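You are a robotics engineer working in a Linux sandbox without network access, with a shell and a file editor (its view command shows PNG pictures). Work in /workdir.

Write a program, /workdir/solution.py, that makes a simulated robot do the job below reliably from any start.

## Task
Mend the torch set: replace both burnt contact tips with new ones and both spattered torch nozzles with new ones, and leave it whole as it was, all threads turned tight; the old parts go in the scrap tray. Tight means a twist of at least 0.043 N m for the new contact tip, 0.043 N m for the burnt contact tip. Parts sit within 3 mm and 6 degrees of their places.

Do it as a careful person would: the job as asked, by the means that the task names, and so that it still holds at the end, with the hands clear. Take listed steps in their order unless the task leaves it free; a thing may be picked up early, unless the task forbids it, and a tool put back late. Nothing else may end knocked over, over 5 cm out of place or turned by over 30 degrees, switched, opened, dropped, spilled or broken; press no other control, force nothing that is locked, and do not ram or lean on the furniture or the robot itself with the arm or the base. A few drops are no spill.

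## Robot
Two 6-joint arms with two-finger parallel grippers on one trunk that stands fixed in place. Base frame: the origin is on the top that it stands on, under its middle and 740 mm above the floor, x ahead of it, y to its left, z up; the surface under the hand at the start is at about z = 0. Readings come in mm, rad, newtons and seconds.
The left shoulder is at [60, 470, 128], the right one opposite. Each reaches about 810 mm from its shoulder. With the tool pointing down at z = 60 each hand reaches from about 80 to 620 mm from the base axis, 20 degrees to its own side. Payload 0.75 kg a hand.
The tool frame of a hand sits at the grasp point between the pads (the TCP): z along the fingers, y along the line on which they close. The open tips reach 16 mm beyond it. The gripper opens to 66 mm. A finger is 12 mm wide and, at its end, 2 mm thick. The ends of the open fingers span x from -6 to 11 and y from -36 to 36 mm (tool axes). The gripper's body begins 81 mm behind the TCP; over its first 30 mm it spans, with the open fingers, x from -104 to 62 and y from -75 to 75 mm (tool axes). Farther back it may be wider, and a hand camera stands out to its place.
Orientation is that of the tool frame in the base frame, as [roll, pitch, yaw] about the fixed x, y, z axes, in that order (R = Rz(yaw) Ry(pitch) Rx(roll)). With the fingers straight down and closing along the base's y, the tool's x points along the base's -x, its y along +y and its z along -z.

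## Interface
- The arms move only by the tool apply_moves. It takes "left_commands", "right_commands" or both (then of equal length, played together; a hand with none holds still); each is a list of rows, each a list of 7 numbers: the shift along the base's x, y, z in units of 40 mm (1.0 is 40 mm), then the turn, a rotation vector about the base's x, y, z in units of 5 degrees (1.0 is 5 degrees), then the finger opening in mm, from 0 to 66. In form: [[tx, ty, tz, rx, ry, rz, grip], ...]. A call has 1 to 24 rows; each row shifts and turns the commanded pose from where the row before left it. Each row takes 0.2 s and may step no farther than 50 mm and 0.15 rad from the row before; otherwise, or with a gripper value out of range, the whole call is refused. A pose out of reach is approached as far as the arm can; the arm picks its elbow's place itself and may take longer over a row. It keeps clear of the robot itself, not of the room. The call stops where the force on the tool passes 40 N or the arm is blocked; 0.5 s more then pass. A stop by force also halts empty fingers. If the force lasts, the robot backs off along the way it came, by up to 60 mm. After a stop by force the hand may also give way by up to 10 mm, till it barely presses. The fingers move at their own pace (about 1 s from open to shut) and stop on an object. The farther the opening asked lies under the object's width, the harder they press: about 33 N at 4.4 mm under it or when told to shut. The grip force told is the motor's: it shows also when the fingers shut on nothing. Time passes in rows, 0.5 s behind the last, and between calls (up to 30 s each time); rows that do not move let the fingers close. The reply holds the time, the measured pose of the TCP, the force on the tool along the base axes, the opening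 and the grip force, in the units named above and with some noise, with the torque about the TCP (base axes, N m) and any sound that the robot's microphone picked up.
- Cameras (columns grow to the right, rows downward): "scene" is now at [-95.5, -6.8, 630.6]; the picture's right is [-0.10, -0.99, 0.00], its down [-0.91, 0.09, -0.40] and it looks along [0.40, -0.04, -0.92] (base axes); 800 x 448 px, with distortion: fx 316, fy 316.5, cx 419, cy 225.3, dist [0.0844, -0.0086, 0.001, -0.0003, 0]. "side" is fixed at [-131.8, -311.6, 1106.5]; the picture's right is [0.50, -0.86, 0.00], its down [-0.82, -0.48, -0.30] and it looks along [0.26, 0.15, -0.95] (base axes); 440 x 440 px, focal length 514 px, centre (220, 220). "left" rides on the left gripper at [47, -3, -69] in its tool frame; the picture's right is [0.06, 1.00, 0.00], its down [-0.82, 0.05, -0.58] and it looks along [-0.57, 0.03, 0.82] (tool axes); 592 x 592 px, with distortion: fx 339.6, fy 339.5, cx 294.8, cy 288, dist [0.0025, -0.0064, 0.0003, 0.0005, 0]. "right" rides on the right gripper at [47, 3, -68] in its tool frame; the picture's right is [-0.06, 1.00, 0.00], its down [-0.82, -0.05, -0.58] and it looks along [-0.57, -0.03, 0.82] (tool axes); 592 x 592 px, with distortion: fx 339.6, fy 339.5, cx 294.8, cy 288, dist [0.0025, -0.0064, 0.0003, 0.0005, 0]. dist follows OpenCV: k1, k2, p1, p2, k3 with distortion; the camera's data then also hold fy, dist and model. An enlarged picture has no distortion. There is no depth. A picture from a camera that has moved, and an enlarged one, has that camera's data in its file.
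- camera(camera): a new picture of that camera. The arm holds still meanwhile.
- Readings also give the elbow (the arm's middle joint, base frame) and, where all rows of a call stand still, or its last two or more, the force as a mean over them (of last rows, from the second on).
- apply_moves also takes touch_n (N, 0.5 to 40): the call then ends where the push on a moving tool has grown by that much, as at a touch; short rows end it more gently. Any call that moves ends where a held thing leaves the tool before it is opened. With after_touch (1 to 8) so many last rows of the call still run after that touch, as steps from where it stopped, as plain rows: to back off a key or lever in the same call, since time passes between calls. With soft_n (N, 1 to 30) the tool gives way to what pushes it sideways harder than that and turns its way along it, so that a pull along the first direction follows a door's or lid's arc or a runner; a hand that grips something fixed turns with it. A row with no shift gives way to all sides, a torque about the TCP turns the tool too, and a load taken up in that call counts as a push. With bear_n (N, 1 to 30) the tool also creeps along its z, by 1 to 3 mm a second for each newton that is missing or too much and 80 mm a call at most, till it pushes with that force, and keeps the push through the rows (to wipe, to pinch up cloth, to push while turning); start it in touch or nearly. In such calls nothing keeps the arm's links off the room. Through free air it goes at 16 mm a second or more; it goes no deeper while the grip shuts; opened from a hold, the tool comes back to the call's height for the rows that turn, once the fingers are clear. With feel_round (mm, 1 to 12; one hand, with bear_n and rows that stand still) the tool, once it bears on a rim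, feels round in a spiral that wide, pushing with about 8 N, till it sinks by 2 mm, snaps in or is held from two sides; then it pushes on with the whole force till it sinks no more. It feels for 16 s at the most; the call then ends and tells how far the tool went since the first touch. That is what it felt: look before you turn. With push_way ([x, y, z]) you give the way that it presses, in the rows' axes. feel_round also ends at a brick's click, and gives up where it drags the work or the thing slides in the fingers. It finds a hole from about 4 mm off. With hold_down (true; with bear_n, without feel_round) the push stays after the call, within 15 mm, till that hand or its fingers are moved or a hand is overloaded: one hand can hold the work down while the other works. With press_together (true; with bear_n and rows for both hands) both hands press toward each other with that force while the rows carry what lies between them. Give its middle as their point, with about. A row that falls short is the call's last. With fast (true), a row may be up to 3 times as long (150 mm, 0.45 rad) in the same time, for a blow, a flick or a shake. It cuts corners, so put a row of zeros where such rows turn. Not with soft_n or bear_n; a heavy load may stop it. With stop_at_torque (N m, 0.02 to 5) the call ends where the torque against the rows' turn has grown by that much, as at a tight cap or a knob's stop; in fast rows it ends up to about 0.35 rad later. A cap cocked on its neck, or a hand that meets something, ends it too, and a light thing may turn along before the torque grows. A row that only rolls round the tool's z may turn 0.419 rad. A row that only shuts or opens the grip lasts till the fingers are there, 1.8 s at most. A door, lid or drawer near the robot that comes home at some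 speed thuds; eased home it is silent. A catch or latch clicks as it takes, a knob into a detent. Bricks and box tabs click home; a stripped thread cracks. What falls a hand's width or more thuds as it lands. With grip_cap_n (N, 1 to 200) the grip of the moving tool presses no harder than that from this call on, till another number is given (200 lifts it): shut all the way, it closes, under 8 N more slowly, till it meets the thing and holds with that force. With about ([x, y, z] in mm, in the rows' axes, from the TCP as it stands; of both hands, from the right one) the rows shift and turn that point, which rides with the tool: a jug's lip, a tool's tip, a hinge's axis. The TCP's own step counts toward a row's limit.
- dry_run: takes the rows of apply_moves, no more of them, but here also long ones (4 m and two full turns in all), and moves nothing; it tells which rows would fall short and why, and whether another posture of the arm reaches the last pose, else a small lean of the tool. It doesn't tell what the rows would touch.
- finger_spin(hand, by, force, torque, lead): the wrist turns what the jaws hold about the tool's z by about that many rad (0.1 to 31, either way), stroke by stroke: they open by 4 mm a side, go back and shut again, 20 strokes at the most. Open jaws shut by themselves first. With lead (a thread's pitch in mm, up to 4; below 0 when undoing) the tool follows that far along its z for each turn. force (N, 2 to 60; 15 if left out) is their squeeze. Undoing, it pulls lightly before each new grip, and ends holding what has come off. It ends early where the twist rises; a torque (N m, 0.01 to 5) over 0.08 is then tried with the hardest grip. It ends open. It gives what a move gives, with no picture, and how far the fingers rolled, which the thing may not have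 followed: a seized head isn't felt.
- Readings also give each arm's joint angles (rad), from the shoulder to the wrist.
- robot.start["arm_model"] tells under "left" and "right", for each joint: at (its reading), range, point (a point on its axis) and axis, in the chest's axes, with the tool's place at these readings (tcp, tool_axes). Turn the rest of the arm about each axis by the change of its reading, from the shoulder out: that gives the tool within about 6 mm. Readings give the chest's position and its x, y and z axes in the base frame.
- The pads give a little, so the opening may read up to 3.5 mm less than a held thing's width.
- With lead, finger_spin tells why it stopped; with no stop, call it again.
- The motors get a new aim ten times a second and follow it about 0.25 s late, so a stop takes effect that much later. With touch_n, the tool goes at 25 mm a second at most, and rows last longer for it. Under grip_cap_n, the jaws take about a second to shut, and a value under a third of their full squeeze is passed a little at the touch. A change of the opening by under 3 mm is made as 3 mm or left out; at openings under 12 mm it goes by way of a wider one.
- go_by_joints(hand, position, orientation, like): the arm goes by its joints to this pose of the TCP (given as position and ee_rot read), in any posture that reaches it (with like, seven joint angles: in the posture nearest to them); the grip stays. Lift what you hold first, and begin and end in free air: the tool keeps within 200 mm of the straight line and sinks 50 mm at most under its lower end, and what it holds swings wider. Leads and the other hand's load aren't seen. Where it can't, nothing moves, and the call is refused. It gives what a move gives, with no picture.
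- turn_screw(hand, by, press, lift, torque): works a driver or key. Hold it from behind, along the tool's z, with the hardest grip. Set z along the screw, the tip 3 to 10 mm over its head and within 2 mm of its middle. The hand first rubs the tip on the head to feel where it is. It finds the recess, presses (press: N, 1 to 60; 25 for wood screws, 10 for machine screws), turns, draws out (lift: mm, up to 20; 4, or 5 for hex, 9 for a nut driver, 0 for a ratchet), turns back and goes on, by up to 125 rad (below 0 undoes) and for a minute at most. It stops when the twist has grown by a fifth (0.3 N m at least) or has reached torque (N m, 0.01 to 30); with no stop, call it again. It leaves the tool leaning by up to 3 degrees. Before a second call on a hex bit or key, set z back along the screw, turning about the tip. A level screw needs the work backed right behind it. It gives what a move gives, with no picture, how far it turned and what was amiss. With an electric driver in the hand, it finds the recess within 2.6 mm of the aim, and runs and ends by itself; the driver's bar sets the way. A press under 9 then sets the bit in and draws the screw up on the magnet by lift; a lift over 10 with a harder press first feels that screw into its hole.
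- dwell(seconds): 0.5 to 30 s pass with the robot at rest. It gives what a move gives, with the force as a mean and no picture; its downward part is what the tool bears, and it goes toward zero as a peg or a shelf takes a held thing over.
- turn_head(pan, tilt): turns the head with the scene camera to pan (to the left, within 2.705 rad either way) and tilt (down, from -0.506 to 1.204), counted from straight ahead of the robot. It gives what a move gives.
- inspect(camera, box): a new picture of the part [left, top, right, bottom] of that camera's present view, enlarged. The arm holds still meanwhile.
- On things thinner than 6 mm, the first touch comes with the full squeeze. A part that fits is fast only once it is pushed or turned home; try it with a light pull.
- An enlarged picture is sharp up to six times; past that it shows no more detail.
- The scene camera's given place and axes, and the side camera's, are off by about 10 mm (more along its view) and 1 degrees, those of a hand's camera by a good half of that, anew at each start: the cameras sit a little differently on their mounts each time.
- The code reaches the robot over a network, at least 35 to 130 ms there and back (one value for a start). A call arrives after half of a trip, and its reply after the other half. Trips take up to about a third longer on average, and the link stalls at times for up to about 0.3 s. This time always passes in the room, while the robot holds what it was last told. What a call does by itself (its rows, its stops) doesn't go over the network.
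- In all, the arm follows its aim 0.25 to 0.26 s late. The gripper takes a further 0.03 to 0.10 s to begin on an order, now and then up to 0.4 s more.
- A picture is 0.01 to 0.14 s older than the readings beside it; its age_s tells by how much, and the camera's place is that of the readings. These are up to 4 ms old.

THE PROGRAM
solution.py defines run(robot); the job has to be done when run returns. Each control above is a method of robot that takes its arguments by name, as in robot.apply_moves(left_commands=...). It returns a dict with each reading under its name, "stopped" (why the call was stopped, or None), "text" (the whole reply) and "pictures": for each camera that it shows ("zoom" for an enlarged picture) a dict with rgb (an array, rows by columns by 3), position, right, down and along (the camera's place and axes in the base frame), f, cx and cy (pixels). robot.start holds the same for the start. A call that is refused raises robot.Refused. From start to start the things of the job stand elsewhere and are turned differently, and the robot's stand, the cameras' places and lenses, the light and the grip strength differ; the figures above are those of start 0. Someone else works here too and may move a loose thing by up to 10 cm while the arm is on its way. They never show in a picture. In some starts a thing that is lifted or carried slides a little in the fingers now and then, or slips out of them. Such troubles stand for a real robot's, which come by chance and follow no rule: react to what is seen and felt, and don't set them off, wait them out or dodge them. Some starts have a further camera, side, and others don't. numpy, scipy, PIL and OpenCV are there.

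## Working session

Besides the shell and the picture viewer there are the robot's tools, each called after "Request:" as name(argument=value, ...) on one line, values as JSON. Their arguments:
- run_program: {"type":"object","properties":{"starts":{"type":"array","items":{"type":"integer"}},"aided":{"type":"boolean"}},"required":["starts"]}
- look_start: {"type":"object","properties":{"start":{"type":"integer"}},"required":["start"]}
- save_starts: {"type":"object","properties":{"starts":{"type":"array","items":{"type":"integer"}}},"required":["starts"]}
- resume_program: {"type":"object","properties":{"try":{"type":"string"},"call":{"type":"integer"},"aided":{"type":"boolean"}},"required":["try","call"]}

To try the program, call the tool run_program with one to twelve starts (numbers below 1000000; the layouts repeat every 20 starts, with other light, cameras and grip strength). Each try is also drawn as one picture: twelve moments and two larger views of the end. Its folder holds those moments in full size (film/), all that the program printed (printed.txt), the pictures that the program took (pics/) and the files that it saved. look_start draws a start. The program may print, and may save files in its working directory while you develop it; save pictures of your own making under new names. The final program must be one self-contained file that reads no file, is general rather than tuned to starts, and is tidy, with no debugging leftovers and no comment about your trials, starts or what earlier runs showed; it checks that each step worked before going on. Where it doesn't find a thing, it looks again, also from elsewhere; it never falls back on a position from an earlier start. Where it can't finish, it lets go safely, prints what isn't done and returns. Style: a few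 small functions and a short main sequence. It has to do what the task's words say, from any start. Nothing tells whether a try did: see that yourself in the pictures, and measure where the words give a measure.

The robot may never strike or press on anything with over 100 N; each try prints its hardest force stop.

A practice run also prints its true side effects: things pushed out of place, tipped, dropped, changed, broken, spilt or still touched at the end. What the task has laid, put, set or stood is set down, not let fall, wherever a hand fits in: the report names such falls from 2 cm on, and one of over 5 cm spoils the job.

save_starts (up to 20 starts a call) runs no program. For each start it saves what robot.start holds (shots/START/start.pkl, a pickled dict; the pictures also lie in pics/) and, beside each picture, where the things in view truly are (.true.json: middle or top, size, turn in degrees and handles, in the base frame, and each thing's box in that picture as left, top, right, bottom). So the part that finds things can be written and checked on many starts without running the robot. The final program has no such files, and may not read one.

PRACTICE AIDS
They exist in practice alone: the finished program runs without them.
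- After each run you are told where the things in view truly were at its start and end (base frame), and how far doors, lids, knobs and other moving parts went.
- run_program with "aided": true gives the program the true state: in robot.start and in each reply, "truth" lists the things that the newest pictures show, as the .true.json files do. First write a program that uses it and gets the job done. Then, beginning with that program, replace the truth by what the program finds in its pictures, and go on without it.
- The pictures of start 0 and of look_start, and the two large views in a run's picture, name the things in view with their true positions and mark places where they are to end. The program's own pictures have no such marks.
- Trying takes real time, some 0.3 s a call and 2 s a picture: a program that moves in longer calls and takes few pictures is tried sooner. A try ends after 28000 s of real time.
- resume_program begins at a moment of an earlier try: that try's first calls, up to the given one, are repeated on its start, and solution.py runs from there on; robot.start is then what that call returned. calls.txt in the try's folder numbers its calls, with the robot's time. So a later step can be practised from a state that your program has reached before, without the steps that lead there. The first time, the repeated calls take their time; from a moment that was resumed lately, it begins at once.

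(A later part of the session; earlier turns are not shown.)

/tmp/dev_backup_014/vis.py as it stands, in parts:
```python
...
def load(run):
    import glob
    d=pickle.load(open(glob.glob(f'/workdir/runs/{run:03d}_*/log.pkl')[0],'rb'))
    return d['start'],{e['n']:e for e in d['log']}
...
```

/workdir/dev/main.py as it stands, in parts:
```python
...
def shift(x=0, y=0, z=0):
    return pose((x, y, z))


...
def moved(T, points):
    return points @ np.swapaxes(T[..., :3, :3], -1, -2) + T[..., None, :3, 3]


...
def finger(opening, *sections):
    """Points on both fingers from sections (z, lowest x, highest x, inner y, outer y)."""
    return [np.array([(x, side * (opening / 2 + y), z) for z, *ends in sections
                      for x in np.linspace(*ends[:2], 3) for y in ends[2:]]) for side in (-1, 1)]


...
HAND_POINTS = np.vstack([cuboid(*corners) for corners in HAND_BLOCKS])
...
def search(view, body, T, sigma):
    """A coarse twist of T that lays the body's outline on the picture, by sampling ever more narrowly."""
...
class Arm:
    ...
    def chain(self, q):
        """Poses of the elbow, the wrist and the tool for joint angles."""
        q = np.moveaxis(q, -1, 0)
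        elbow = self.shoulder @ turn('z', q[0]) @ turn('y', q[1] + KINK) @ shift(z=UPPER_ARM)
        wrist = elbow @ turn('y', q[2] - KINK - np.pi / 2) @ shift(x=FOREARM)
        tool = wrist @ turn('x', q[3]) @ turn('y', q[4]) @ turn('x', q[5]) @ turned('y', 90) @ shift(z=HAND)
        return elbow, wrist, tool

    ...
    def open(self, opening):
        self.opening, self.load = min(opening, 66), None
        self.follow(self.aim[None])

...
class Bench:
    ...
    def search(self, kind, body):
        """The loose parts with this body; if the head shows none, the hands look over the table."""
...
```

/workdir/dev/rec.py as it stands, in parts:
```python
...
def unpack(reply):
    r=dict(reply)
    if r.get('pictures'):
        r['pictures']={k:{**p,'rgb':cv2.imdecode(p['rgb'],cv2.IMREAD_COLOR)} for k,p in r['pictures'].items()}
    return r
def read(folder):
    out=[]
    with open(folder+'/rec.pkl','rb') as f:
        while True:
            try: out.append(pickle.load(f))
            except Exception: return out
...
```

```bash
cd /workdir/dev; cat p5_job.py; cat guard.py; cat ed1.py; cat ../solution.py
```

```text
# ---------------------------------------------------------------- handling parts

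# A grasp is the tool's pose in the part's frame as the fingers shut (tool) and once the part has
# swung into line with the pads (held). Its cost counts against the room that it leaves.
Grasp = namedtuple('Grasp', 'tool held width opening cost')
Plan = namedtuple('Plan', 'room arm part grasp')
NO_PLAN = Plan(-1000, None, None, None)
DIRECT = (0, 15, 30, 45), (0, -15, 15, -30, 30)
RELAY = range(-45, 46, 15), (0, -20, 20, -40, 40, 90)


def pinch(pitch, flip, depth):
    """The tool, in a part's frame, coming from +y with its pads on the part and its tips depth past the axis."""
    return aimed(-90, pitch) @ turned('z', flip) @ shift(x=-3.3, z=depth - FINGER_END[0])


def standing_grasps(part):
    kind = part.kind
    waist = shift(z=kind.waist) if part.pose[2, 2] > 0 else turned('x', 180)
    tools = [waist @ turned('z', spin) @ pinch(pitch, flip, kind.depth + 3)
             for spin, pitch, flip in product(range(0, 360, 20), (89, 70, 55, 40), (0, 180))]
    return [Grasp(tool, tool, 2 * kind.radius, 2 * kind.radius + 16, 0) for tool in tools]


def lying_grasps(kind, pitches, skews):
    """Grasps across a lying part, askew to it, or by its ends (skew 90), that just clear what it lies on."""
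    grasps = []
    for pitch, flip, skew, roll, offset, spare in product(pitches, (0, 180), skews, kind.rolls, kind.offsets, (10, 5)):
        swing, width = (0, kind.length) if skew == 90 else (np.radians(abs(skew)), 2 * kind.radius)
        opening = min(width / np.cos(swing) + 14 * np.tan(swing) + spare, 66)
        start = turned('z', roll) @ pinch(pitch, flip, 0)
        depth = (moved(start, np.vstack(finger(opening, FINGER_END)))[:, 1].min() + kind.depth) / -start[1, 2]
        tool, held = (turned('y', degrees) @ start @ shift(z=depth) for degrees in (skew, 0))
        cost = 1.5 * (spare < 8) + 2 * swing + abs(roll) / 25 + abs(offset) / 30 + abs(pitch) / 90
        if depth > 2 and skew != 90:
            grasps.append(Grasp(shift(z=offset) @ tool, shift(z=offset) @ held, width, opening, cost))
        elif depth > 2 and roll == 0 and offset == kind.offsets[0]:
            grasps.append(Grasp(tool, tool, width, opening, cost + 0.5))
    return grasps


def spun(T, step=30):
    return np.array([pose(T[:3, 3]) @ turned('z', spin) @ pose(R=T[:3, :3]) for spin in range(0, 360, step)])


def resting(bench, kind, spots, standing):
    """Poses for a part, lying and maybe standing, on those of the spots that are farthest from other things."""
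    solids = bench.things()
    spots = [np.r_[spot[:2], bench.support_height(spot)] for spot in spots]
    spots.sort(key=lambda spot: -clearance(solids, ball(spot + (0, 0, 5), 1)))
    ways = [shift(z=kind.radius) @ turned('x', 90), shift(z=kind.length / 2)][:1 + standing]
    return np.vstack([spun(pose(spot) @ way) for spot in spots[:4] for way in ways])


def tray_places(bench, kind):
    if bench.tray is None:
        raise Trouble('the scrap tray is not in sight')
    return resting(bench, kind, moved(bench.tray, np.array(list(product((-45, 0, 45), (-45, 0, 45), [0])))), True)


def table_places(bench, arm, part, standing=False):
    """Free places near the arm. An old part has to stay within reach of the left arm, which serves the tray."""
    ys = (0, 340) if arm.side == 'left' else (-340, -100) if part.body is part.kind.new else (-40, 120)
    spots = [spot for spot in product(range(60, 340, 20), range(*ys, 20)) if not bench.in_tray(spot)]
    return resting(bench, part.kind, np.array(spots), standing)


def plan(bench, arm, part, ways, places):
    """The grasp that leaves the most room, both at the part and at one of the places.
    ways holds the pitches and skews to try on a lying part."""
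    grasps = standing_grasps(part) if upright(part.pose) else lying_grasps(part.kind, *ways)
    best, solids, taking = NO_PLAN, bench.solids(arm, part), -np.array([grasp.cost for grasp in grasps], float)
    for opening in {grasp.opening for grasp in grasps}:
        ks = [k for k, grasp in enumerate(grasps) if grasp.opening == opening]
        taking[ks] += arm.rate(part.pose @ [grasps[k].tool for k in ks], solids, opening)
    for k in np.argsort(-taking)[:40]:
        if taking[k] > best.room + 0.1:
            room = min(taking[k], arm.rate(places @ grasps[k].held, solids, grasps[k].opening).max())
            best = roomiest([best, Plan(room, arm, part, grasps[k])])
    return best


def roomiest(plans):
    return max(plans, key=lambda option: option.room, default=NO_PLAN)


def grab(bench, arm, part, grasp, lift):
    """From the pose behind the grasp: goes in, shuts and lifts the part."""
    goal = part.pose @ grasp.tool
    arm.open(grasp.opening)
    arm.settle(goal @ shift(z=-part.kind.depth - part.kind.radius - 5), 1.1)
    arm.glide(goal, 4)
    if arm.pose[2, 3] > goal[2, 3] + 2:
        arm.glide(shift(z=0.5) @ arm.pose)
    arm.shut(grasp.width)
    arm.glide(shift(z=lift) @ goal, 8)
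    if arm.pose[2, 3] < goal[2, 3] + lift / 2 or not arm.holds(grasp.width):
        if arm.reading('width') > 4:
            arm.lower(goal)
        raise Trouble(f'the {part.kind.name} does not come up')
    arm.load = part._replace(pose=inv(grasp.held))


def pick(bench, arm, part, grasp):
    """Picks up a loose part after a close look. Returns False if it lies otherwise than planned for."""
    arm.open(max(grasp.opening, 36))
    bench.travel(arm, part.pose @ grasp.tool @ BACK_OFF)
    bench.loose = [other for other in bench.loose if other is not part]
    others = bench.hiding() + [part_points(other) for other in bench.loose]
    view = arm.view(ball(part.pose[:3, 3], part.kind.length / 2 + 16), others)
    T, share = fit_loose(view, part)
    if share < 0.6:
        raise Trouble(f'the {part.kind.name} is no longer where it was')
    seen = part._replace(pose=T)
    if apart(seen.pose, part.pose) > 12 or angle(seen.pose, part.pose) > 0.3:
        bench.loose.append(seen)
        return False
    grab(bench, arm, seen, grasp, 30)
    return True


def best_place(bench, arm, places):
    tools = places @ inv(arm.load.pose)
    room = arm.rate(tools, bench.solids(arm), arm.reading('width') + 10)
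    if room.max() < -4:
        raise Trouble(f'the {arm.side} arm has no room to put the {arm.load.kind.name} down')
    return places[room.argmax()]


def let_go(arm):
    arm.open(max(arm.reading('width') + 10, 20))
    arm.glide(arm.pose @ BACK_OFF, 8)


def set_down(arm, place):
    """Lowers the load to its place, lets go and returns it as it then stands."""
    part = arm.load._replace(pose=place)
    arm.lower(shift(z=-0.5) @ place @ inv(arm.load.pose))
    let_go(arm)
    return part


def lay_aside(bench, arm, standing=False):
    place = best_place(bench, arm, table_places(bench, arm, arm.load, standing))
    bench.travel(arm, shift(z=35) @ place @ inv(arm.load.pose))
    bench.loose.append(set_down(arm, place))


def plan_relay(bench, parts):
    """The best plan to lay one of the parts on a free spot, whichever way it is taken."""
    return roomiest(plan(bench, arm, part, RELAY, table_places(bench, arm, part))
                    for arm, part in product(bench.arms.values(), parts))


def fetch(bench, arms, kind, body, places):
    """Brings a loose part into one of the arms so that it can go to one of the places, and returns that arm.
    A part that lies badly for that, or else one that is in its way, is first laid on a free spot."""
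    for _ in range(6):
        parts = bench.search(kind, body)
        if not parts:
            raise Trouble(f'no {kind.name} is to be found')
        direct = chosen = roomiest(plan(bench, arm, part, DIRECT, places) for arm, part in product(arms, parts))
        if direct.room < 1.5:
            relay = plan_relay(bench, parts)
            chosen = relay if relay.room > direct.room + 1 else direct
        if chosen.room < 0:
            near = [other for other in bench.loose if any(0 < apart(other.pose, part.pose) < 70 for part in parts)]
            chosen = roomiest([chosen, plan_relay(bench, near)])
        if chosen.room < -8:
            raise Trouble(f'no hand fits in at the {kind.name}')
        bench.park(bench.other(chosen.arm))
        if pick(bench, *chosen[1:]):
            if chosen is direct:
                return chosen.arm
            lay_aside(bench, chosen.arm)
    raise Trouble(f'the {kind.name} cannot be taken the right way round')


def discard(bench, arm):
    """Sets the load down in the tray, with a look before and after at whether the tray is there."""
    place = best_place(bench, arm, tray_places(bench, arm.load.kind))
    bench.travel(arm, shift(z=60) @ place @ inv(arm.load.pose))
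    T, share = fit([bench.scene()], [(cuboid(*TRAY), YELLOW)], bench.tray, (4, 4, 0, 0, 0, 2), False)
    if share < 0.4 or apart(T, bench.tray) > 8:
        raise Trouble('the scrap tray has moved')
    part = set_down(arm, place)
    bench.survey()
    if not bench.in_tray(place[:3, 3]):
        raise Trouble(f'the old {part.kind.name} is not in the tray')
    bench.stow(part)


# ---------------------------------------------------------------- working on a neck

def watch(bench, arm, neck):
    """Measures where the load sits in the fingers, from the free hand and the head, and returns its pose."""
    part = arm.load._replace(pose=arm.pose @ arm.load.pose)
    focus = np.vstack([ball(part.pose[:3, 3], part.kind.length / 2 + 12), ball(neck.pose[:3, 3] + (0, 0, 115), 22)])
    views = [steadied(bench.other(arm).view(focus, arm.cover()), neck), bench.scene(focus)]
    T, share = fit(views, part.body, part.pose, (2.5, 2.5, 3, 5, 5, 0))
    if share < 0.65:
        T, share = clearest([(T, share), fit(views, part.body, part.pose, (5, 5, 8, 12, 12, 0))])
    if share < 0.45:
        raise Trouble(f'the {part.kind.name} cannot be seen in the fingers')
    arm.load = part._replace(pose=inv(arm.pose) @ T)
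    return T


def line_up(bench, arm, neck, place):
    """Moves and looks by turns until the load is seen at a place over the neck."""
    for _ in range(6):
        arm.settle(place @ inv(arm.load.pose), 0.8, 10)
        T = inv(place) @ watch(bench, arm, neck)
        if norm(T[:3, 3]) < 1.5 and norm(T[:2, 2]) < 0.04:
            return
    raise Trouble(f'the {arm.load.kind.name} cannot be lined up with the neck')


def put_on(bench, arm, neck):
    """Lines the load up over the neck, lowers it until it rests there and lets go."""
    kind, helper = arm.load.kind, bench.other(arm)
    place = best_place(bench, arm, spun(neck.pose @ shift(z=kind.loose), 10))
    over, entry, seat, under = (shift(z=height - kind.loose) @ place
                                for height in (kind.entry + 17, kind.entry + 3, kind.seat + 3, kind.loose - 2.5))
    bench.travel(arm, shift(z=10) @ over @ inv(arm.load.pose))
    facing = np.degrees(np.arctan2(*-arm.pose[1::-1, 2]))
    bench.travel(helper, bench.viewpoint(helper, neck.pose[:3, 3] + (0, 0, 160), (25, 35, 45), 230, facing))
    bench.sight(helper)
    for _ in range(4):
        line_up(bench, arm, neck, over)
        for stage in (entry, seat):
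            arm.settle(stage @ inv(arm.load.pose), 0.6, 6)
        arm.glide(under @ inv(arm.load.pose), 3)
        if (arm.pose @ arm.load.pose)[2, 3] < kind.seat - 1.5:
            neck.parts.append(arm.load._replace(pose=place))
            let_go(arm)
            return bench.park(helper, arm)
    raise Trouble(f'the {kind.name} does not go on the neck')


def from_above(bench, neck, height, opening):
    """Brings the neck's own arm down round what stands on the neck. Returns the arm and its pose."""
    arm = bench.arms[neck.side]
    over = pose(neck.pose[:3, 3] + (0, 0, 225)) @ aimed(-160 * arm.sign, 90)
    arm.open(66)
    bench.travel(arm, over)
    bench.sight(arm)
    arm.open(opening)
    arm.settle(shift(z=-35) @ over, 2)
    return arm, shift(z=height - 225) @ over


def stroke(arm, goal, way, force, **options):
    """One turn of the tip by the wrist: clockwise for way 1. Returns whether it came to a stop."""
    arm.roll(-2.75 * way - arm.aim[5])
    arm.settle(goal @ turn('z', arm.q[5] - arm.joints(goal)[5]), 1, 8)
    arm.shut(2 * TIP.radius, force)
    stopped = arm.roll(5.3 * way, **options)
    if stopped:
        arm.roll(0.2 * way, 0.05)
    arm.open(20)
    return bool(stopped)


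def unscrew(bench, neck):
    arm, goal = from_above(bench, neck, 166, 20)
    for _ in range(4):
        stroke(arm, goal, -1, 200)
    let_go(arm)
    neck.parts[-1] = neck.parts[-1]._replace(pose=neck.pose @ shift(z=TIP.loose))


def tighten(bench, neck):
    """Turns the tip until two strokes in a row are stopped by the twist; the fingers' slip limits that twist."""
    arm, goal = from_above(bench, neck, 166, 20)
    stops = 0
    for _ in range(8):
        stops = stops + 1 if stroke(arm, goal, 1, 24, stop_at_torque=0.05) else 0
        if stops == 2:
            return let_go(arm)
    raise Trouble('the contact tip does not come tight')


def push_home(bench, neck):
    arm, goal = from_above(bench, neck, neck.parts[-1].pose[2, 3] + 8, 40)
    arm.settle(goal, 1.5, 8)
    arm.shut(2 * NOZZLE.radius)
    arm.follow(np.tile(arm.aim, (16, 1)), bear_n=22)
    let_go(arm)


# ---------------------------------------------------------------- the job

def prepare(bench):
    bench.locate()
    bench.survey()
    for arm in bench.arms.values():
        bench.calibrate(arm)


def pull_off(bench, neck):
    """Takes the uppermost part off a neck into the left hand, which reaches the tray."""
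    left, kind = bench.arms['left'], neck.parts[-1].kind
    if kind is TIP:
        unscrew(bench, neck)
        bench.park(bench.arms['right'])
    part = neck.parts[-1]
    room, _, _, grasp = plan(bench, left, part, DIRECT, tray_places(bench, kind))
    if room < -4:
        raise Trouble(f'no hand fits in at the old {kind.name}')
    left.open(66)
    bench.travel(left, part.pose @ grasp.tool @ BACK_OFF)
    bench.sight(left)
    grab(bench, left, part, grasp, kind.entry - kind.home + kind.length / 2 + 5)
    neck.parts.pop()


def scrap(bench, neck, kind):
    """Brings a neck's old part into the tray, from the neck or from where it has slipped to."""
    left = bench.arms['left']
    if not left.load:
        if bench.carries(neck, kind, kind.old):
            pull_off(bench, neck)
        elif bench.search(kind, kind.old):
            fetch(bench, [left], kind, kind.old, tray_places(bench, kind))
        else:
            return bench.look_in_tray(kind)
    discard(bench, left)


def renew(bench, neck, kind):
    """Fits a new part to a neck and makes it fast."""
    if not bench.carries(neck, kind, kind.new):
        bench.survey()
        bench.face(neck)
        places = spun(neck.pose @ shift(z=kind.loose), 15)
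        put_on(bench, fetch(bench, bench.arms.values(), kind, kind.new, places), neck)
    (tighten if kind is TIP else push_home)(bench, neck)
    if not bench.check(neck, kind, kind.new) or neck.parts[-1].pose[2, 3] > kind.home + 3.5:
        raise Trouble(f'the new {kind.name} is not home on its neck')


def free_hands(bench, keep_old=False):
    """Sets loads down on the table, opens and draws back empty fingers, and parks the arms."""
    bench.rig.call('dwell', seconds=1)
    for arm in bench.arms.values():
        if not arm.load or arm.reading('width') < 4:
            if arm.pose[2, 3] < 220 or arm.opening == 0:
                let_go(arm)
        elif arm.load.body is arm.load.kind.new or not keep_old:
            lay_aside(bench, arm, standing=not keep_old)
    bench.park()


def attempt(bench, step, *arguments):
    """Tries a step several times, with free hands and a fresh look after each trouble, and tells whether it worked."""
    for tries in range(6):
        bench.troubled = tries > 0
        try:
            if bench.troubled and step in (scrap, renew):
                free_hands(bench, keep_old=True)
                bench.survey()
            step(bench, *arguments)
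            return True
        except Trouble as trouble:
            print(f'{step.__name__}: {trouble}')
    return False


def run(robot):
    bench = Bench(robot)
    jobs = [(step, side, kind) for step, kind in ((scrap, NOZZLE), (scrap, TIP), (renew, TIP), (renew, NOZZLE))
            for side in ('right', 'left')]
    if attempt(bench, prepare):
        jobs = list(dropwhile(lambda job: attempt(bench, job[0], bench.necks[job[1] == 'right'], job[2]), jobs))
    attempt(bench, free_hands)
    for step, side, kind in jobs:
        print(f'Not done: {step.__name__} the {side} {kind.name}.')
import numpy as np,pickle
from scipy.spatial.transform import Rotation
def entry(m,R):
    b=m.Bench(R); rng=np.random.default_rng(1); out=[]
    for side in('right','left'):
        arm=b.arms[side]; T0=arm.chain(arm.q)[2]; n=0
        while n<(700 if side=='right' else 200):
            if n%3: a=rng.uniform(0,2.6)*arm.sign; r=rng.uniform(90,230); p=np.array([60+r*np.cos(a),-470*arm.sign+r*np.sin(a),rng.uniform(15,120)])
            else: a=rng.uniform(-2,2); r=rng.uniform(50,170); p=np.array([r*np.cos(a),r*np.sin(a),rng.uniform(15,200)])
            T=m.pose(p)@m.aimed(rng.uniform(-180,180),rng.uniform(40,90))@m.turned('z',rng.uniform(-180,180)); q=arm.solve(T)
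            if not m.in_range(q) or arm.room(q,m.ROBOT_SOLIDS,40)<-12: continue
            up=arm.solve(m.shift(z=150)@T)
            if not m.in_range(up) or abs(up-q).max()>1.2: continue
            n+=1; Ts=arm.chain(np.vstack([np.linspace(arm.q,up,9),q]))[2]
            rows=np.c_[np.diff(Ts[:,:3,3],axis=0)/40,Rotation.from_matrix(Ts[1:,:3,:3]@np.linalg.inv(Ts[:-1,:3,:3])).as_rotvec(degrees=True)/5,np.full(9,40)]
            try: r=R.dry_run(**{side+'_commands':rows.tolist()})
            except R.Refused as e: continue
            out.append((side,q,{k:v for k,v in r.items() if k not in('truth','pictures')}))
    pickle.dump(out,open('guard.pkl','wb'))
import re
def sub(path,a,b,n=1):
    s=open(path).read(); assert s.count(a)>=1,(path,a[:60]); assert n!=1 or s.count(a)==1,(path,'many',a[:60]); open(path,'w').write(s.replace(a,b))
def between(path,a,b,new):
    s=open(path).read(); i=s.index(a); j=s.index(b,i) if b else len(s); open(path,'w').write(s[:i]+new+s[j:])
import sys; sys.path.insert(0,'/workdir/dev')
import rec
def run(robot): rec.go(robot)
```

```bash
cd /workdir/dev; cat > t40.py <<'E'
import pickle,numpy as np,sys,collections,re
sys.path.insert(0,'.')
import main as m
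out=pickle.load(open('../runs/019_start0/guard.pkl','rb'))
c=collections.Counter()
for s,q,r in out:
    c[re.sub(r'[-\d.]+','#',r['text'])[:300]]+=1
for k,v in c.most_common(12): print(v,k)
for s,q,r in out:
    if not r.get('every row is in reach'): print(r); break
E
python t40.py; ls ../runs | tail -20
```

```text
703 every row is in reach
84 right hand would fall short: row # (row #: the arm would meet the robot's body; short by # mm and # rad; no clear posture reaches the last pose from here)
61 right hand would fall short: row # (row #: the arm would meet the robot's body; short by # mm and # rad; no clear posture reaches the last pose from here; it does with the tool turned by [#, #, #] rad about the base axes)
25 left hand would fall short: row # (row #: the arm would meet the robot's body; short by # mm and # rad; no clear posture reaches the last pose from here)
22 left hand would fall short: row # (row #: the arm would meet the robot's body; short by # mm and # rad; no clear posture reaches the last pose from here; it does with the tool turned by [#, #, #] rad about the base axes)
1 right hand would fall short: row #, # (row #: the arm would meet the robot's body; short by # mm and # rad; another posture of the arm reaches the last pose)
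1 right hand would fall short: row # (row #: the arm would meet the robot's body; short by # mm and # rad; another posture of the arm reaches the last pose)
1 right hand would fall short: row # (row #: joint # at its end (# is at the shoulder); short by # mm and # rad; another posture of the arm reaches the last pose)
1 left hand would fall short: row #, # (row #: the arm would meet the robot's body; short by # mm and # rad; no clear posture reaches the last pose from here)
1 left hand would fall short: row # (row #: the arm would meet the robot's body; short by # mm and # rad; another posture of the arm reaches the last pose)
{'stopped': None, 'text': 'every row is in reach', 'every row is in reach': ''}
017_start50
017_start54
017_start55
017_start56
017_start57
017_start58
017_start59
018_start60
018_start61
018_start62
018_start63
018_start66
018_start67
018_start71
018_start72
018_start73
018_start75
018_start78
018_start79
019_start0
```

```bash
cd /workdir/dev; cat > t41.py <<'E'
import pickle,numpy as np,sys,re
sys.path.insert(0,'.')
import main as m
import matplotlib; matplotlib.use('Agg')
E
cat > t41.py <<'E'
import pickle,numpy as np,sys,re
sys.path.insert(0,'.')
import main as m
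from scipy.optimize import differential_evolution
out=pickle.load(open('../runs/019_start0/guard.pkl','rb'))
class A(m.Arm):
    def __init__(s,side): s.side=side; s.sign=1 if side=='right' else -1; s.shoulder=m.shift(60,-470*s.sign,128); s.error=np.zeros(9)
arms={s:A(s) for s in('left','right')}
rows=[]
for s,q,r in out:
    T=arms[s].chain(q)[2]; bad='body' in r['text']
    short=float(re.search(r'short by ([\d.]+) mm',r['text']).group(1)) if bad else 0
    rows.append((s,T,bad,short,abs(T[1,3])>220))
for near in (True,False):
    sel=[r for r in rows if r[4]==near]
    Ts=np.array([r[1] for r in sel]); bad=np.array([r[2] for r in sel]); sg=np.array([1 if r[0]=='right' else -1 for r in sel])
    c=np.c_[np.full(len(sel),60.),-470*sg,0*sg] if near else np.zeros((len(sel),3))
    P=Ts[:,:3,3]-c
    print('near shoulder' if near else 'pole',len(sel),bad.sum())
    rad=np.hypot(P[:,0],P[:,1])
    for lo in range(50,230,10):
        k=(rad>=lo)&(rad<lo+10)
        if k.any(): print(lo,k.sum(),bad[k].sum(), 'z of bad',np.round(np.sort(P[k&bad,2]))[[0,-1]] if (k&bad).any() else '', 'z of ok',np.round(np.sort(P[k&~bad,2]))[[0,-1]] if (k&~bad).any() else '')
pickle.dump(rows,open('guard_rows.pkl','wb'))
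E
python t41.py
```

```text
near shoulder 599 169
90 21 16 z of bad [ 27. 101.] z of ok [ 92. 116.]
100 18 15 z of bad [ 37. 105.] z of ok [ 90. 120.]
110 35 27 z of bad [ 16. 118.] z of ok [ 89. 118.]
120 32 23 z of bad [ 21. 104.] z of ok [ 67. 120.]
130 39 23 z of bad [ 17. 113.] z of ok [ 34. 119.]
140 46 22 z of bad [32. 95.] z of ok [ 22. 119.]
150 48 21 z of bad [16. 77.] z of ok [ 19. 115.]
160 43 6 z of bad [22. 74.] z of ok [ 16. 120.]
170 46 7 z of bad [26. 80.] z of ok [ 17. 118.]
180 40 5 z of bad [20. 84.] z of ok [ 15. 118.]
190 49 2 z of bad [33. 63.] z of ok [ 16. 118.]
200 62 0 z of bad  z of ok [ 15. 118.]
210 57 0 z of bad  z of ok [ 16. 120.]
220 63 2 z of bad [16. 38.] z of ok [ 15. 119.]
pole 301 27
50 18 1 z of bad [67. 67.] z of ok [ 96. 197.]
60 24 8 z of bad [16. 96.] z of ok [ 44. 198.]
70 19 7 z of bad [15. 65.] z of ok [ 23. 199.]
80 15 5 z of bad [17. 63.] z of ok [ 89. 189.]
90 20 2 z of bad [22. 49.] z of ok [ 40. 180.]
100 22 2 z of bad [ 62. 114.] z of ok [ 17. 199.]
110 33 2 z of bad [18. 20.] z of ok [ 18. 196.]
120 35 0 z of bad  z of ok [ 16. 199.]
130 22 0 z of bad  z of ok [ 28. 194.]
140 24 0 z of bad  z of ok [ 29. 199.]
150 35 0 z of bad  z of ok [ 17. 199.]
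160 34 0 z of bad  z of ok [ 15. 194.]
```

```bash
cd /workdir/dev; cat > t42.py <<'E'
import pickle,numpy as np,sys,re
sys.path.insert(0,'.')
import main as m
from scipy.optimize import differential_evolution
rows=pickle.load(open('guard_rows.pkl','rb'))
F=np.vstack(m.finger(40,*m.FINGER_SECTIONS))
for near in (True,False):
    sel=[r for r in rows if r[4]==near]
    Ts=np.array([r[1] for r in sel]); bad=np.array([r[2] for r in sel]); sg=np.array([1 if r[0]=='right' else -1 for r in sel]); short=np.array([r[3] for r in sel])
    c=np.c_[np.full(len(sel),60.),-470*sg,0*sg] if near else np.zeros((len(sel),3))
    Ts=Ts.copy(); Ts[:,:3,3]-=c
    PF=m.moved(Ts,F); PH=m.moved(Ts,m.HAND_POINTS[::3])
    def marg(x):
        z0,z1,r,dh=x
        def d(P): return np.sqrt(P[...,0]**2+P[...,1]**2+np.maximum(np.maximum(P[...,2]-z1,z0-P[...,2]),0)**2).min(-1)
        return np.minimum(d(PF)-r,d(PH)-r-dh)
    def loss(x):
        g=marg(x); return np.log1p(np.exp(np.where(bad,g,-g)/4)).sum()
    res=differential_evolution(loss,[(-150,0),(-150,130),(20,250),(-80,40)],seed=0,maxiter=30,popsize=10)
    g=marg(res.x); print(near,res.x.round(1),res.fun,'missed bad',np.sort(g[bad])[::-1][:8].round(),'false',np.sort(g[~bad])[:12].round())
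    # segment model
    def marg2(x):
        z0,z1,r,a,b,ox=x
        P=m.moved(Ts,np.c_[np.full(12,ox),np.zeros(12),np.linspace(a,b,12)])
        return np.sqrt(P[...,0]**2+P[...,1]**2+np.maximum(np.maximum(P[...,2]-z1,z0-P[...,2]),0)**2).min(-1)-r
    def loss(x):
        g=marg2(x); return np.log1p(np.exp(np.where(bad,g,-g)/4)).sum()
    res=differential_evolution(loss,[(-150,0),(-150,130),(20,300),(-200,-50),(-100,20),(-50,50)],seed=0,maxiter=40,popsize=10)
    g=marg2(res.x); print(near,res.x.round(1),res.fun,'missed bad',np.sort(g[bad])[::-1][:8].round(),'false',np.sort(g[~bad])[:12].round())
E
time python t42.py
```

```text
True [-27.7  -2.9 138.5 -20.3] 152.72618668368165 missed bad [38. 29. 22. 20. 11. 10.  9.  8.] false [-23. -17. -16. -15. -13. -13. -13. -11. -10. -10. -10. -10.]
True [ -30.8    3.7  191.2 -104.9  -53.5   -3. ] 160.27149398000617 missed bad [35. 23. 18. 16. 15. 13. 12. 11.] false [-18. -14. -11. -11. -11. -10.  -9.  -8.  -7.  -7.  -7.  -7.]
False [ -4.7  38.9  60.6 -25.5] 32.108534569326224 missed bad [42.  6.  4.  3.  1.  1. -1. -2.] false [-15.  -7.  -6.  -5.  -3.   2.   3.   4.   4.   5.   7.   7.]
False [-49.   53.8 108.4 -51.6 -50.2  -4.3] 36.337849333570574 missed bad [32.  9.  9.  6.  4.  2.  0. -2.] false [-28. -10.  -7.  -5.  -3.   1.   4.   4.   5.   6.   6.   7.]
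real	0m2.240s
user	0m2.956s
sys	0m0.062s
```

```bash
cd /workdir; grep -n "out of reach" runs/018_start71/log.txt | head -5 | cut -c1-600; grep -l "out of reach" runs/01[5-8]*/log.txt; grep -c "out of reach" runs/01[5-8]*/log.txt | grep -v ":0"; cat dev/rec.py; cat dev/summ.py; cat runs/018_start71/printed.txt
```

```text
"""Development wrapper: records calls, logs the program's steps to log.txt, can replay an earlier try up to a call."""
import sys, pickle, time, traceback, functools, io, contextlib, os
import numpy as np, cv2
np.set_printoptions(precision=1, suppress=True, linewidth=220)
class Done(BaseException): pass
def pack(reply):
    r=dict(reply)
    if r.get('pictures'):
        r['pictures']={k:{**p,'rgb':cv2.imencode('.png',np.asarray(p['rgb']),[cv2.IMWRITE_PNG_COMPRESSION,1])[1]} for k,p in r['pictures'].items()}
    return r
def unpack(reply):
    r=dict(reply)
    if r.get('pictures'):
        r['pictures']={k:{**p,'rgb':cv2.imdecode(p['rgb'],cv2.IMREAD_COLOR)} for k,p in r['pictures'].items()}
    return r
def read(folder):
    out=[]
    with open(folder+'/rec.pkl','rb') as f:
        while True:
            try: out.append(pickle.load(f))
            except Exception: return out
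class Refused(Exception): pass
class Recorder:
    def __init__(s,robot,replay=None,upto=0,out='.'):
        s.robot=robot; s.n=0; s.Refused=robot.Refused if robot else Refused; s.old=read(replay) if replay else None; s.upto=upto
        s.start=unpack(s.old[0][2]) if replay else robot.start
        s.f=open(out+'/rec.pkl','wb') if robot else None; s.logf=open(out+'/log.txt','w'); s.t=0; s.truth={}; s.depth=0; s.last=s.start
        if s.f: pickle.dump(('start',{},pack(s.start)),s.f)
    def log(s,*a): print(s.n,f't{s.t:.0f}',' '*s.depth,*a,file=s.logf,flush=True)
    def __getattr__(s,name):
        def call(**k):
            if s.old and s.n<s.upto:
                if s.n+1>=len(s.old): raise Done
                nm,kk,r=s.old[s.n+1]
                if nm!=name: s.log('DIVERGED',nm,name); raise Done
                s.n+=1
                if s.f: pickle.dump((nm,kk,r),s.f)
                if 'refused' in r: raise s.Refused(r['refused'])
                r=unpack(r)
            else:
                if not s.robot: raise Done
                try: r=getattr(s.robot,name)(**k)
                except s.Refused as e:
                    s.n+=1; pickle.dump((name,k,{'refused':str(e)}),s.f); s.log('REFUSED',name,e); raise
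                s.n+=1; pickle.dump((name,k,pack(r)),s.f); s.f.flush()
            s.t=r.get('time',s.t); s.last=r
            if r.get('stopped'): s.log('STOP',r['stopped'][:200])
            for l in r.get('text','').split('\n'):
                if 'heard' in l or 'sound' in l or 'fell short' in l: s.log('TEXT',l[:150])
            return r
        return call
def dv(m,a,b):
    v=m.untwist(m.inv(a)@b); return np.r_[v[:3],np.degrees(v[3:])]
def instrument(m,R):
    def wrap(owner,name,show=None,enter=None):
        f=getattr(owner,name,None)
        if f is None: return
        @functools.wraps(f)
        def g(*a,**k):
            if enter: R.log('>',name,enter(*a,**k)); R.depth+=1
            try: r=f(*a,**k)
            except m.Trouble as e:
                if not getattr(e,'seen',0): R.log('TROUBLE',name,e); e.seen=1
                raise
            finally:
                if enter: R.depth-=1
            if show:
                t=show(r,*a,**k)
                if t is not None: R.log(name,t)
            return r
        setattr(owner,name,g)
    P=lambda T:T[:3,3]
    wrap(m,'fit',lambda r,v,b,T,*a,**k:f'{r[1]:.2f} {dv(m,T,r[0])} at {P(r[0])}')
    wrap(m.Arm,'learn',lambda r,a,T:f'{a.side} err {a.error[:6]*1e3} {a.error[6:]} res {[round(float(m.apart(a.links(q)[2],T)),1) for q,T in a.sightings[-5:]]}')
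    wrap(m.Arm,'glide',lambda r,a,T,*x,**k:f"{a.side[0]} {P(T)} miss {P(a.pose)-P(T)} {np.degrees(m.angle(a.pose,T)):.1f} dq {((a.q-a.joints(T))*1e3).round()} F {a.reading('contact_force')}")
    wrap(m.Arm,'roll',lambda r,a,x,*y,**k:f"{x:.1f} q6 {a.q[5]:.2f} p {P(a.pose)} Tz {a.reading('ft_torque')[2]} F {a.reading('contact_force')} w {a.reading('width')}")
    wrap(m.Arm,'shut',lambda r,a,*x,**k:f"w {a.reading('width')} f {a.reading('gripper_force')} p {P(a.pose)}")
    wrap(m.Arm,'travel',None,lambda a,T,*x,**k:f'{a.side} {P(T)} z {T[:3,2].round(1)} q {a.joints(T)}')
    wrap(m,'plan',lambda r,*a,**k:'none' if r.arm is None else f'room {r.room:.1f} {r.arm.side} {P(r.part.pose)} toolz {(r.part.pose@r.grasp.tool)[:3,2]} w {r.grasp.width} o {r.grasp.opening:.0f} skew {np.degrees(m.angle(r.grasp.tool,r.grasp.held)):.0f} cost {r.grasp.cost:.1f}')
    wrap(m,'watch',lambda r,b,a,n:f'{P(r)-P(n.pose)} lean {np.degrees(r[:2,2])}')
    wrap(m.Bench,'check',lambda r,b,n,kind,body:f'{n.side} {kind.name} {"new" if body is kind.new else "old"} {r and round(n.parts[-1].pose[2,3],1)}')
    wrap(m.Bench,'survey',lambda r,b,*a,**k:f"tray {None if b.tray is None else P(b.tray)} holder {None if b.holder is None else P(b.holder)} leaflet {b.leaflet and P(b.leaflet[0])} "+' '.join(f'{p.kind.name[0]}{P(p.pose)}{p.pose[:3,2]}' for p in b.loose),lambda *a,**k:'')
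    for n in('scrap','renew'): wrap(m,n,None,lambda b,neck,kind:f'{neck.side} {kind.name}')
    for n in('prepare','pick','grab','put_on','discard','lay_aside','unscrew','tighten','push_home','free_hands','line_up'): wrap(m,n,None,lambda *a,**k:'')
    for n in('locate','calibrate','search'): wrap(m.Bench,n,None,lambda *a,**k:'')
def load_main(path='/workdir/dev/main.py'):
    import types
    src=open(path).read(); m=types.ModuleType('main'); m.__file__=path; sys.modules['main']=m; exec(compile(src,path,'exec'),m.__dict__); return m,src
def go(robot,entry=None,replay=None,upto=0,out='.',path='/workdir/dev/main.py'):
    m,src=load_main(path); R=Recorder(robot,replay,upto,out); instrument(m,R); t0=time.time()
    import harvest; harvest.hook(m,R,out)
    if robot: open(out+'/main_copy.py','w').write(src)
    try: (entry or (lambda m,R:m.run(R)))(m,R)
    except Done: pass
    except Exception as e:
        R.log(traceback.format_exc()); print('CRASH',repr(e)[:150])
    R.log('END real',round(time.time()-t0))
    return m,R
import sys,re,glob,os
for f in sorted(glob.glob(f'/workdir/runs/{sys.argv[1]}_start*'),key=os.path.getmtime):
    L=open(f+'/log.txt').read().split('\n')
    print('==',f.split('/')[-1],L[-2][:40])
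    for l in L:
        if re.search(r'TROUBLE|REFUSED|Traceback|Error|fell short|crack|thud',l) or ('STOP' in l and 'torque grew' not in l): print('  ',re.sub(' +',' ',l)[:150])
renew: the right arm stopped in row 5 (right hand): the held thing left the tool
renew: the right hand shut to 0.0 mm instead of 25.0
renew: the right hand shut to 0.0 mm instead of 25.0
renew: the right hand shut to 0.0 mm instead of 25.0
renew: the right hand shut to 0.0 mm instead of 25.0
renew: the right hand shut to 0.0 mm instead of 25.0
renew: the right hand shut to 0.0 mm instead of 25.0
Not done: renew the left nozzle.
```

```bash
cd /workdir/dev; cat > t43.py <<'E'
import rec,sys,re,collections,glob
c=collections.Counter()
for f in glob.glob('/workdir/runs/018_start*'):
  for n,(nm,k,r) in enumerate(rec.read(f)):
    t=r.get('text','')
    for l in t.split('\n'):
        if re.search('reach|short|body',l): c[(f[-7:],nm,re.sub(r'[-\d.]+','#',l)[:260])]+=1
for k,v in sorted(c.items()): print(v,k)
E
python t43.py; grep -n "grab" -A14 ../runs/018_start71/log.txt | tail -60 | head -24 | cut -c1-170
```

```text
11 ('start71', 'apply_moves', 'right hand out of reach, approached as far as the arm can: row # (row #: joint # at its end (# is at the shoulder); short by # mm and # rad)')
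58 ('start71', 'apply_moves', "right hand out of reach, approached as far as the arm can: row # (row #: the arm would meet the robot's body; short by # mm and # rad)")
1 ('start75', 'apply_moves', "right hand out of reach, approached as far as the arm can: row # (row #: the arm would meet the robot's body; short by # mm and # rad)")
688-633 t1015     glide r [   7.5 -315.8   46.4] miss [ 4.2 -9.3 57.7] 9.5 dq [ -95.  -41. -185.   57.  381. -141.] F [-0.2, -0.5, 1.5]
689-634 t1016     glide r [   7.5 -315.8   46.4] miss [  6.1 -16.2  57.1] 12.1 dq [ -96.  -28. -186.   52.  416. -148.] F [0.2, 1.4, 1.3]
690-635 t1018     glide r [   7.5 -315.8   46.4] miss [  7.  -22.9  57.4] 14.1 dq [ -84.  -25. -184.   42.  446. -138.] F [-0.2, -0.3, 0.8]
691-636 t1020     glide r [   7.5 -315.8   46.4] miss [  9.3 -30.8  56.8] 17.0 dq [ -85.  -10. -181.   36.  482. -143.] F [0.4, 0.4, 1.5]
692-638 t1024     glide r [   7.7 -315.6   19.4] miss [ 15.2 -51.   91.1] 26.2 dq [ -98.  -66. -248.   24.  763. -187.] F [-0.5, 1.3, 1.9]
693-639 t1025     glide r [  22.9 -366.6  111. ] miss [ 13.2 -48.6  88.6] 26.3 dq [ -28.   28. -139.  -41.  563. -104.] F [0.1, 0.1, -2.0]
694-640 t1027     TROUBLE shut the right hand shut to 0.0 mm instead of 25.0
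695-640 t1027  > free_hands 
696-643 t1030   glide r [  32.3 -380.4  229.3] miss [  3.5 -34.8 -28. ] 0.0 dq [ -4. -96. 171.  -3. -75.  -3.] F [-0.2, -0.3, -0.6]
697-643 t1030   > travel right [ 260. -470.  335.] z [-0.  0. -1.] q [-0.  -0.4  1.6  0.   2.   0. ]
698-647 t1042    glide r [ 260. -470.  335.] miss [ 4.1  1.7 -5. ] 0.9 dq [16. 15.  6. -9. -8. 11.] F [1.3, 0.4, 2.1]
699-647 t1042  > survey 
--
723:661 t1058    > grab 
724-663 t1060     glide r [   7.5 -315.5   46.2] miss [ 0.2 -0.9 42.8] 4.0 dq [ -51.  -61. -127.   42.  245.  -77.] F [1.3, -0.1, 1.2]
725-664 t1061     glide r [   7.5 -315.5   46.2] miss [ 2.5 -9.2 53. ] 7.5 dq [ -73.  -61. -160.   50.  343. -106.] F [0.2, -0.8, 0.1]
726-665 t1062     glide r [   7.5 -315.5   46.2] miss [  3.4 -11.2  58.1] 8.9 dq [ -75.  -55. -179.   48.  383. -110.] F [0.9, 0.4, 0.8]
727-666 t1064     glide r [   7.5 -315.5   46.2] miss [  4.6 -20.4  58. ] 11.9 dq [ -66.  -46. -178.   41.  426. -106.] F [0.4, 1.4, 1.7]
728-667 t1066     glide r [   7.5 -315.5   46.2] miss [  6.  -25.5  58.7] 14.0 dq [ -62.  -34. -182.   35.  457. -106.] F [1.2, 0.6, 1.9]
729-668 t1067     glide r [   7.5 -315.5   46.2] miss [  7.8 -34.9  59. ] 17.9 dq [ -57.  -14. -182.   28.  505. -109.] F [0.4, 2.1, 1.4]
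730-670 t1072     glide r [   7.7 -315.3   19.2] miss [ 11.6 -54.6  91.6] 26.2 dq [ -51.  -78. -241.   21.  770. -128.] F [0.5, 2.1, 2.8]
731-671 t1074     glide r [  19.3 -370.   111.3] miss [  8.8 -52.8  85.8] 26.0 dq [  10.   15. -119.   -8.  555.  -52.] F [0.8, 0.4, -2.3]
732-672 t1075     TROUBLE shut the right hand shut to 0.0 mm instead of 25.0
733-672 t1075  > free_hands 
```

```bash
cd /workdir/dev; cat > t43.py <<'E'
import rec,sys,re,collections,glob
for f in glob.glob('/workdir/runs/01[4-8]_start*'):
  if f.endswith('018_start71'): continue
  try: R=rec.read(f)
  except Exception: continue
  for n,(nm,k,r) in enumerate(R):
    t=r.get('text','')
    for l in t.split('\n'):
        if re.search('reach|short|body',l): print(f[-11:],n,nm,len(list(k.values())[0]),l[:260], r.get('right_position'), r.get('left_position'))
E
python t43.py | head -20
```

```text
018_start75 301 apply_moves 7 right hand out of reach, approached as far as the arm can: row 4 (row 4: the arm would meet the robot's body; short by 3.0 mm and 0.0 rad) [65.5, -308.2, 16.5] [259.0, 465.0, 333.9]
017_start56 193 apply_moves 6 left hand out of reach, approached as far as the arm can: row 3 (row 3: the arm would meet the robot's body; short by 3.0 mm and 0.0 rad) [253.3, -473.3, 336.1] [-16.5, 294.1, 40.5]
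017_start54 400 apply_moves 7 left hand out of reach, approached as far as the arm can: row 4 (row 4: the arm would meet the robot's body; short by 4.0 mm and 0.0 rad) [249.2, -478.0, 333.0] [83.5, 16.1, 21.9]
```

```bash
cd /workdir/dev; cat show.py; cat harvest.py; grep -n "search\|survey\|TROUBLE\|STOP" ../runs/018_start73/log.txt | tail -22 | cut -c1-200
```

```text
"""replay a try and draw the fits made at the given call numbers"""
import rec,sys,numpy as np,cv2,glob,os
from vis import save,tile
def show(folder,ns,size=300,path=None,pick=None,cols=4):
    ims=[]
    def entry(m,R):
        f=m.fit
        def fit(views,body,T,*a,**k):
            r=f(views,body,T,*a,**k)
            if R.n in ns and (pick is None or pick(body)):
                for v in views:
                    im=np.clip(255*(v.rgb/255)**.75,0,255).astype(np.uint8); uv=v.project(np.vstack([c for c,_ in m.placed(r[0],body)]))
                    lo=np.maximum(uv.min(0)-25,0); hi=np.minimum(uv.max(0)+25,im.shape[1::-1]); c=(lo+hi)/2; h=max(hi-lo)/2
                    sc=size/(2*h); M=np.array([[sc,0,size/2-sc*c[0]],[0,sc,size/2-sc*c[1]]]); out=cv2.warpAffine(im,M,(size,size),flags=cv2.INTER_CUBIC)
                    p,n,t=m.outline(v,body,r[0])
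                    for u in v.project(m.moved(r[0],p))@M[:,:2].T+M[:,2]: cv2.circle(out,tuple(np.int32(u+.5)),1,(0,255,0),-1)
                    cv2.putText(out,f'{R.n} {r[1]:.2f}',(3,14),0,.5,(255,255,0),1); ims.append(out)
            if R.n>max(ns): raise rec.Done
            return r
        m.fit=fit; m.run(R)
    rec.go(None,entry,folder,10**6,'/workdir/dev/tmp',path or folder+'/main_copy.py')
    save(tile(ims,min(cols,len(ims))))
if __name__=='__main__':
    show(f'/workdir/runs/{sys.argv[1]}',[int(x) for x in sys.argv[2:]])
"""replays tries (or hooks into live ones) and stores the pictures and inputs of check / watch / loose-part looks"""
import rec,sys,pickle,glob,os,numpy as np
def hook(m,R,folder):
    f=open(folder+'/looks.pkl','wb'); init=m.View.__init__; made=[]
    def put(d,views):
        d.update(n=R.n,truth=R.last.get('truth'),views=[(rec.pack({'pictures':{'p':p}}),T,c) for p,T,c in views]); pickle.dump(d,f); f.flush()
    def vi(v,picture,T,cover=()):
        init(v,picture,T,cover); v.made=(picture,T,list(cover)); made.append(v.made); del made[:-2]
    m.View.__init__=vi
    P=lambda p:(p.kind.name,p.body is p.kind.new,p.pose)
    ck=m.Bench.check
    def check(b,neck,kind,body):
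        r=ck(b,neck,kind,body); put(dict(what='check',neck=neck.pose,side=neck.side,kind=kind.name,new=body is kind.new,res=r),made[-1:]); return r
    m.Bench.check=check
    w=m.watch
    def watch(b,arm,neck):
        d=dict(what='watch',part=P(arm.load._replace(pose=arm.pose@arm.load.pose)),neck=neck.pose,parts=[P(p) for p in neck.parts],arm=arm.pose,res=None)
        try: d['res']=w(b,arm,neck); return d['res']
        finally: put(d,made[-2:])
    m.watch=watch
    fl=m.fit_loose
    def fit_loose(v,*a):
        r=fl(v,*a); body,T=a if len(a)==2 else a[0][1:]; k=m.TIP if body is m.TIP.new or body is m.TIP.old else m.NOZZLE
        put(dict(what='pick' if v.T[2,3]<200 else 'loose',part=(k.name,body is k.new,T),res=r),[v.made]); return r
    m.fit_loose=fit_loose
def harvest(folder):
    import io,contextlib
    d='/workdir/dev/tmp/'+os.path.basename(folder); os.makedirs(d,exist_ok=True)
    with contextlib.redirect_stdout(io.StringIO()): rec.go(None,None,folder,10**6,d,folder+'/main_copy.py')
def looks(pattern,what):
    for f in sorted(glob.glob(f'/workdir/dev/tmp/{pattern}/looks.pkl')+glob.glob(f'/workdir/runs/{pattern}/looks.pkl')):
        with open(f,'rb') as h:
            while True:
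                try: ds=pickle.load(h)
                except EOFError: break
                for d in ds if isinstance(ds,list) else [ds]:
                    if d['what']==what: d['run']=f.split('/')[-2]; yield d
def views(m,d): return [m.View(rec.unpack(p)['pictures']['p'],T,c) for p,T,c in d['views']]
def part(m,p):
    k=m.TIP if p[0]==m.TIP.name else m.NOZZLE; return m.Part(k,k.new if p[1] else k.old,p[2])
def draw(m,v,body,T,text='',size=240,pad=25):
    import cv2
    im=np.clip(255*(v.rgb/255)**.75,0,255).astype(np.uint8); uv=v.project(np.vstack([c for c,_ in m.placed(T,body)]))
    lo=np.maximum(uv.min(0)-pad,0); hi=np.minimum(uv.max(0)+pad,im.shape[1::-1]); c=(lo+hi)/2; h=max(hi-lo)/2
    sc=size/(2*h); M=np.array([[sc,0,size/2-sc*c[0]],[0,sc,size/2-sc*c[1]]]); out=cv2.warpAffine(im,M,(size,size),flags=cv2.INTER_CUBIC)
    p,n,t=m.outline(v,body,T)
    for u in v.project(m.moved(T,p))@M[:,:2].T+M[:,2]: cv2.circle(out,tuple(np.int32(u+.5)),0 if size<220 else 1,(0,255,0),-1)
    cv2.putText(out,text,(3,14),0,.45,(255,255,0),1); return out
if __name__=='__main__':
    for f in sys.argv[1:]: harvest(f)
649:631 t1018   > survey 
652:633 t1018   survey tray [226.3 294.   -0. ] holder [ 135.7 -266.3   -0. ] leaflet [399.2 -28.9   0. ] 
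654:634 t1018   > search 
679:677 t1091   TROUBLE renew no nozzle is to be found
681:678 t1092  > survey 
684:680 t1092  survey tray [226.3 294.   -0. ] holder [ 135.8 -266.3   -0. ] leaflet [399.2 -28.9   0. ] 
688:681 t1092   > survey 
691:683 t1092   survey tray [226.3 294.   -0. ] holder [ 135.7 -266.3   -0. ] leaflet [399.2 -28.9   0. ] 
693:684 t1092   > search 
718:727 t1166   TROUBLE renew no nozzle is to be found
720:728 t1167  > survey 
723:730 t1167  survey tray [226.1 293.8  -0. ] holder [ 135.7 -266.3   -0. ] leaflet [399.2 -28.9   0. ] 
727:731 t1167   > survey 
730:733 t1167   survey tray [226.2 293.9  -0. ] holder [ 135.7 -266.3   -0. ] leaflet [399.2 -28.9   0. ] 
732:734 t1167   > search 
757:777 t1241   TROUBLE renew no nozzle is to be found
759:778 t1242  > survey 
762:780 t1242  survey tray [226.3 294.   -0. ] holder [ 135.8 -266.3   -0. ] leaflet [399.2 -28.9   0. ] 
766:781 t1242   > survey 
769:783 t1242   survey tray [226.2 293.9  -0. ] holder [ 135.7 -266.3   -0. ] leaflet [399.2 -28.9   0. ] 
771:784 t1242   > search 
796:827 t1316   TROUBLE renew no nozzle is to be found
```

```bash
cd /workdir/dev; cat > t44.py <<'E'
import rec,cv2,numpy as np
R=rec.read('/workdir/runs/018_start73')
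for n in range(679,690):
    nm,k,r=R[n]
    if nm=='camera':
        p=rec.unpack(r)['pictures']['scene']; cv2.imwrite('m.png',cv2.resize(p['rgb'][...,::-1],None,fx=1.5,fy=1.5)); print(n); break
E
python t44.py
```

```text
679
```

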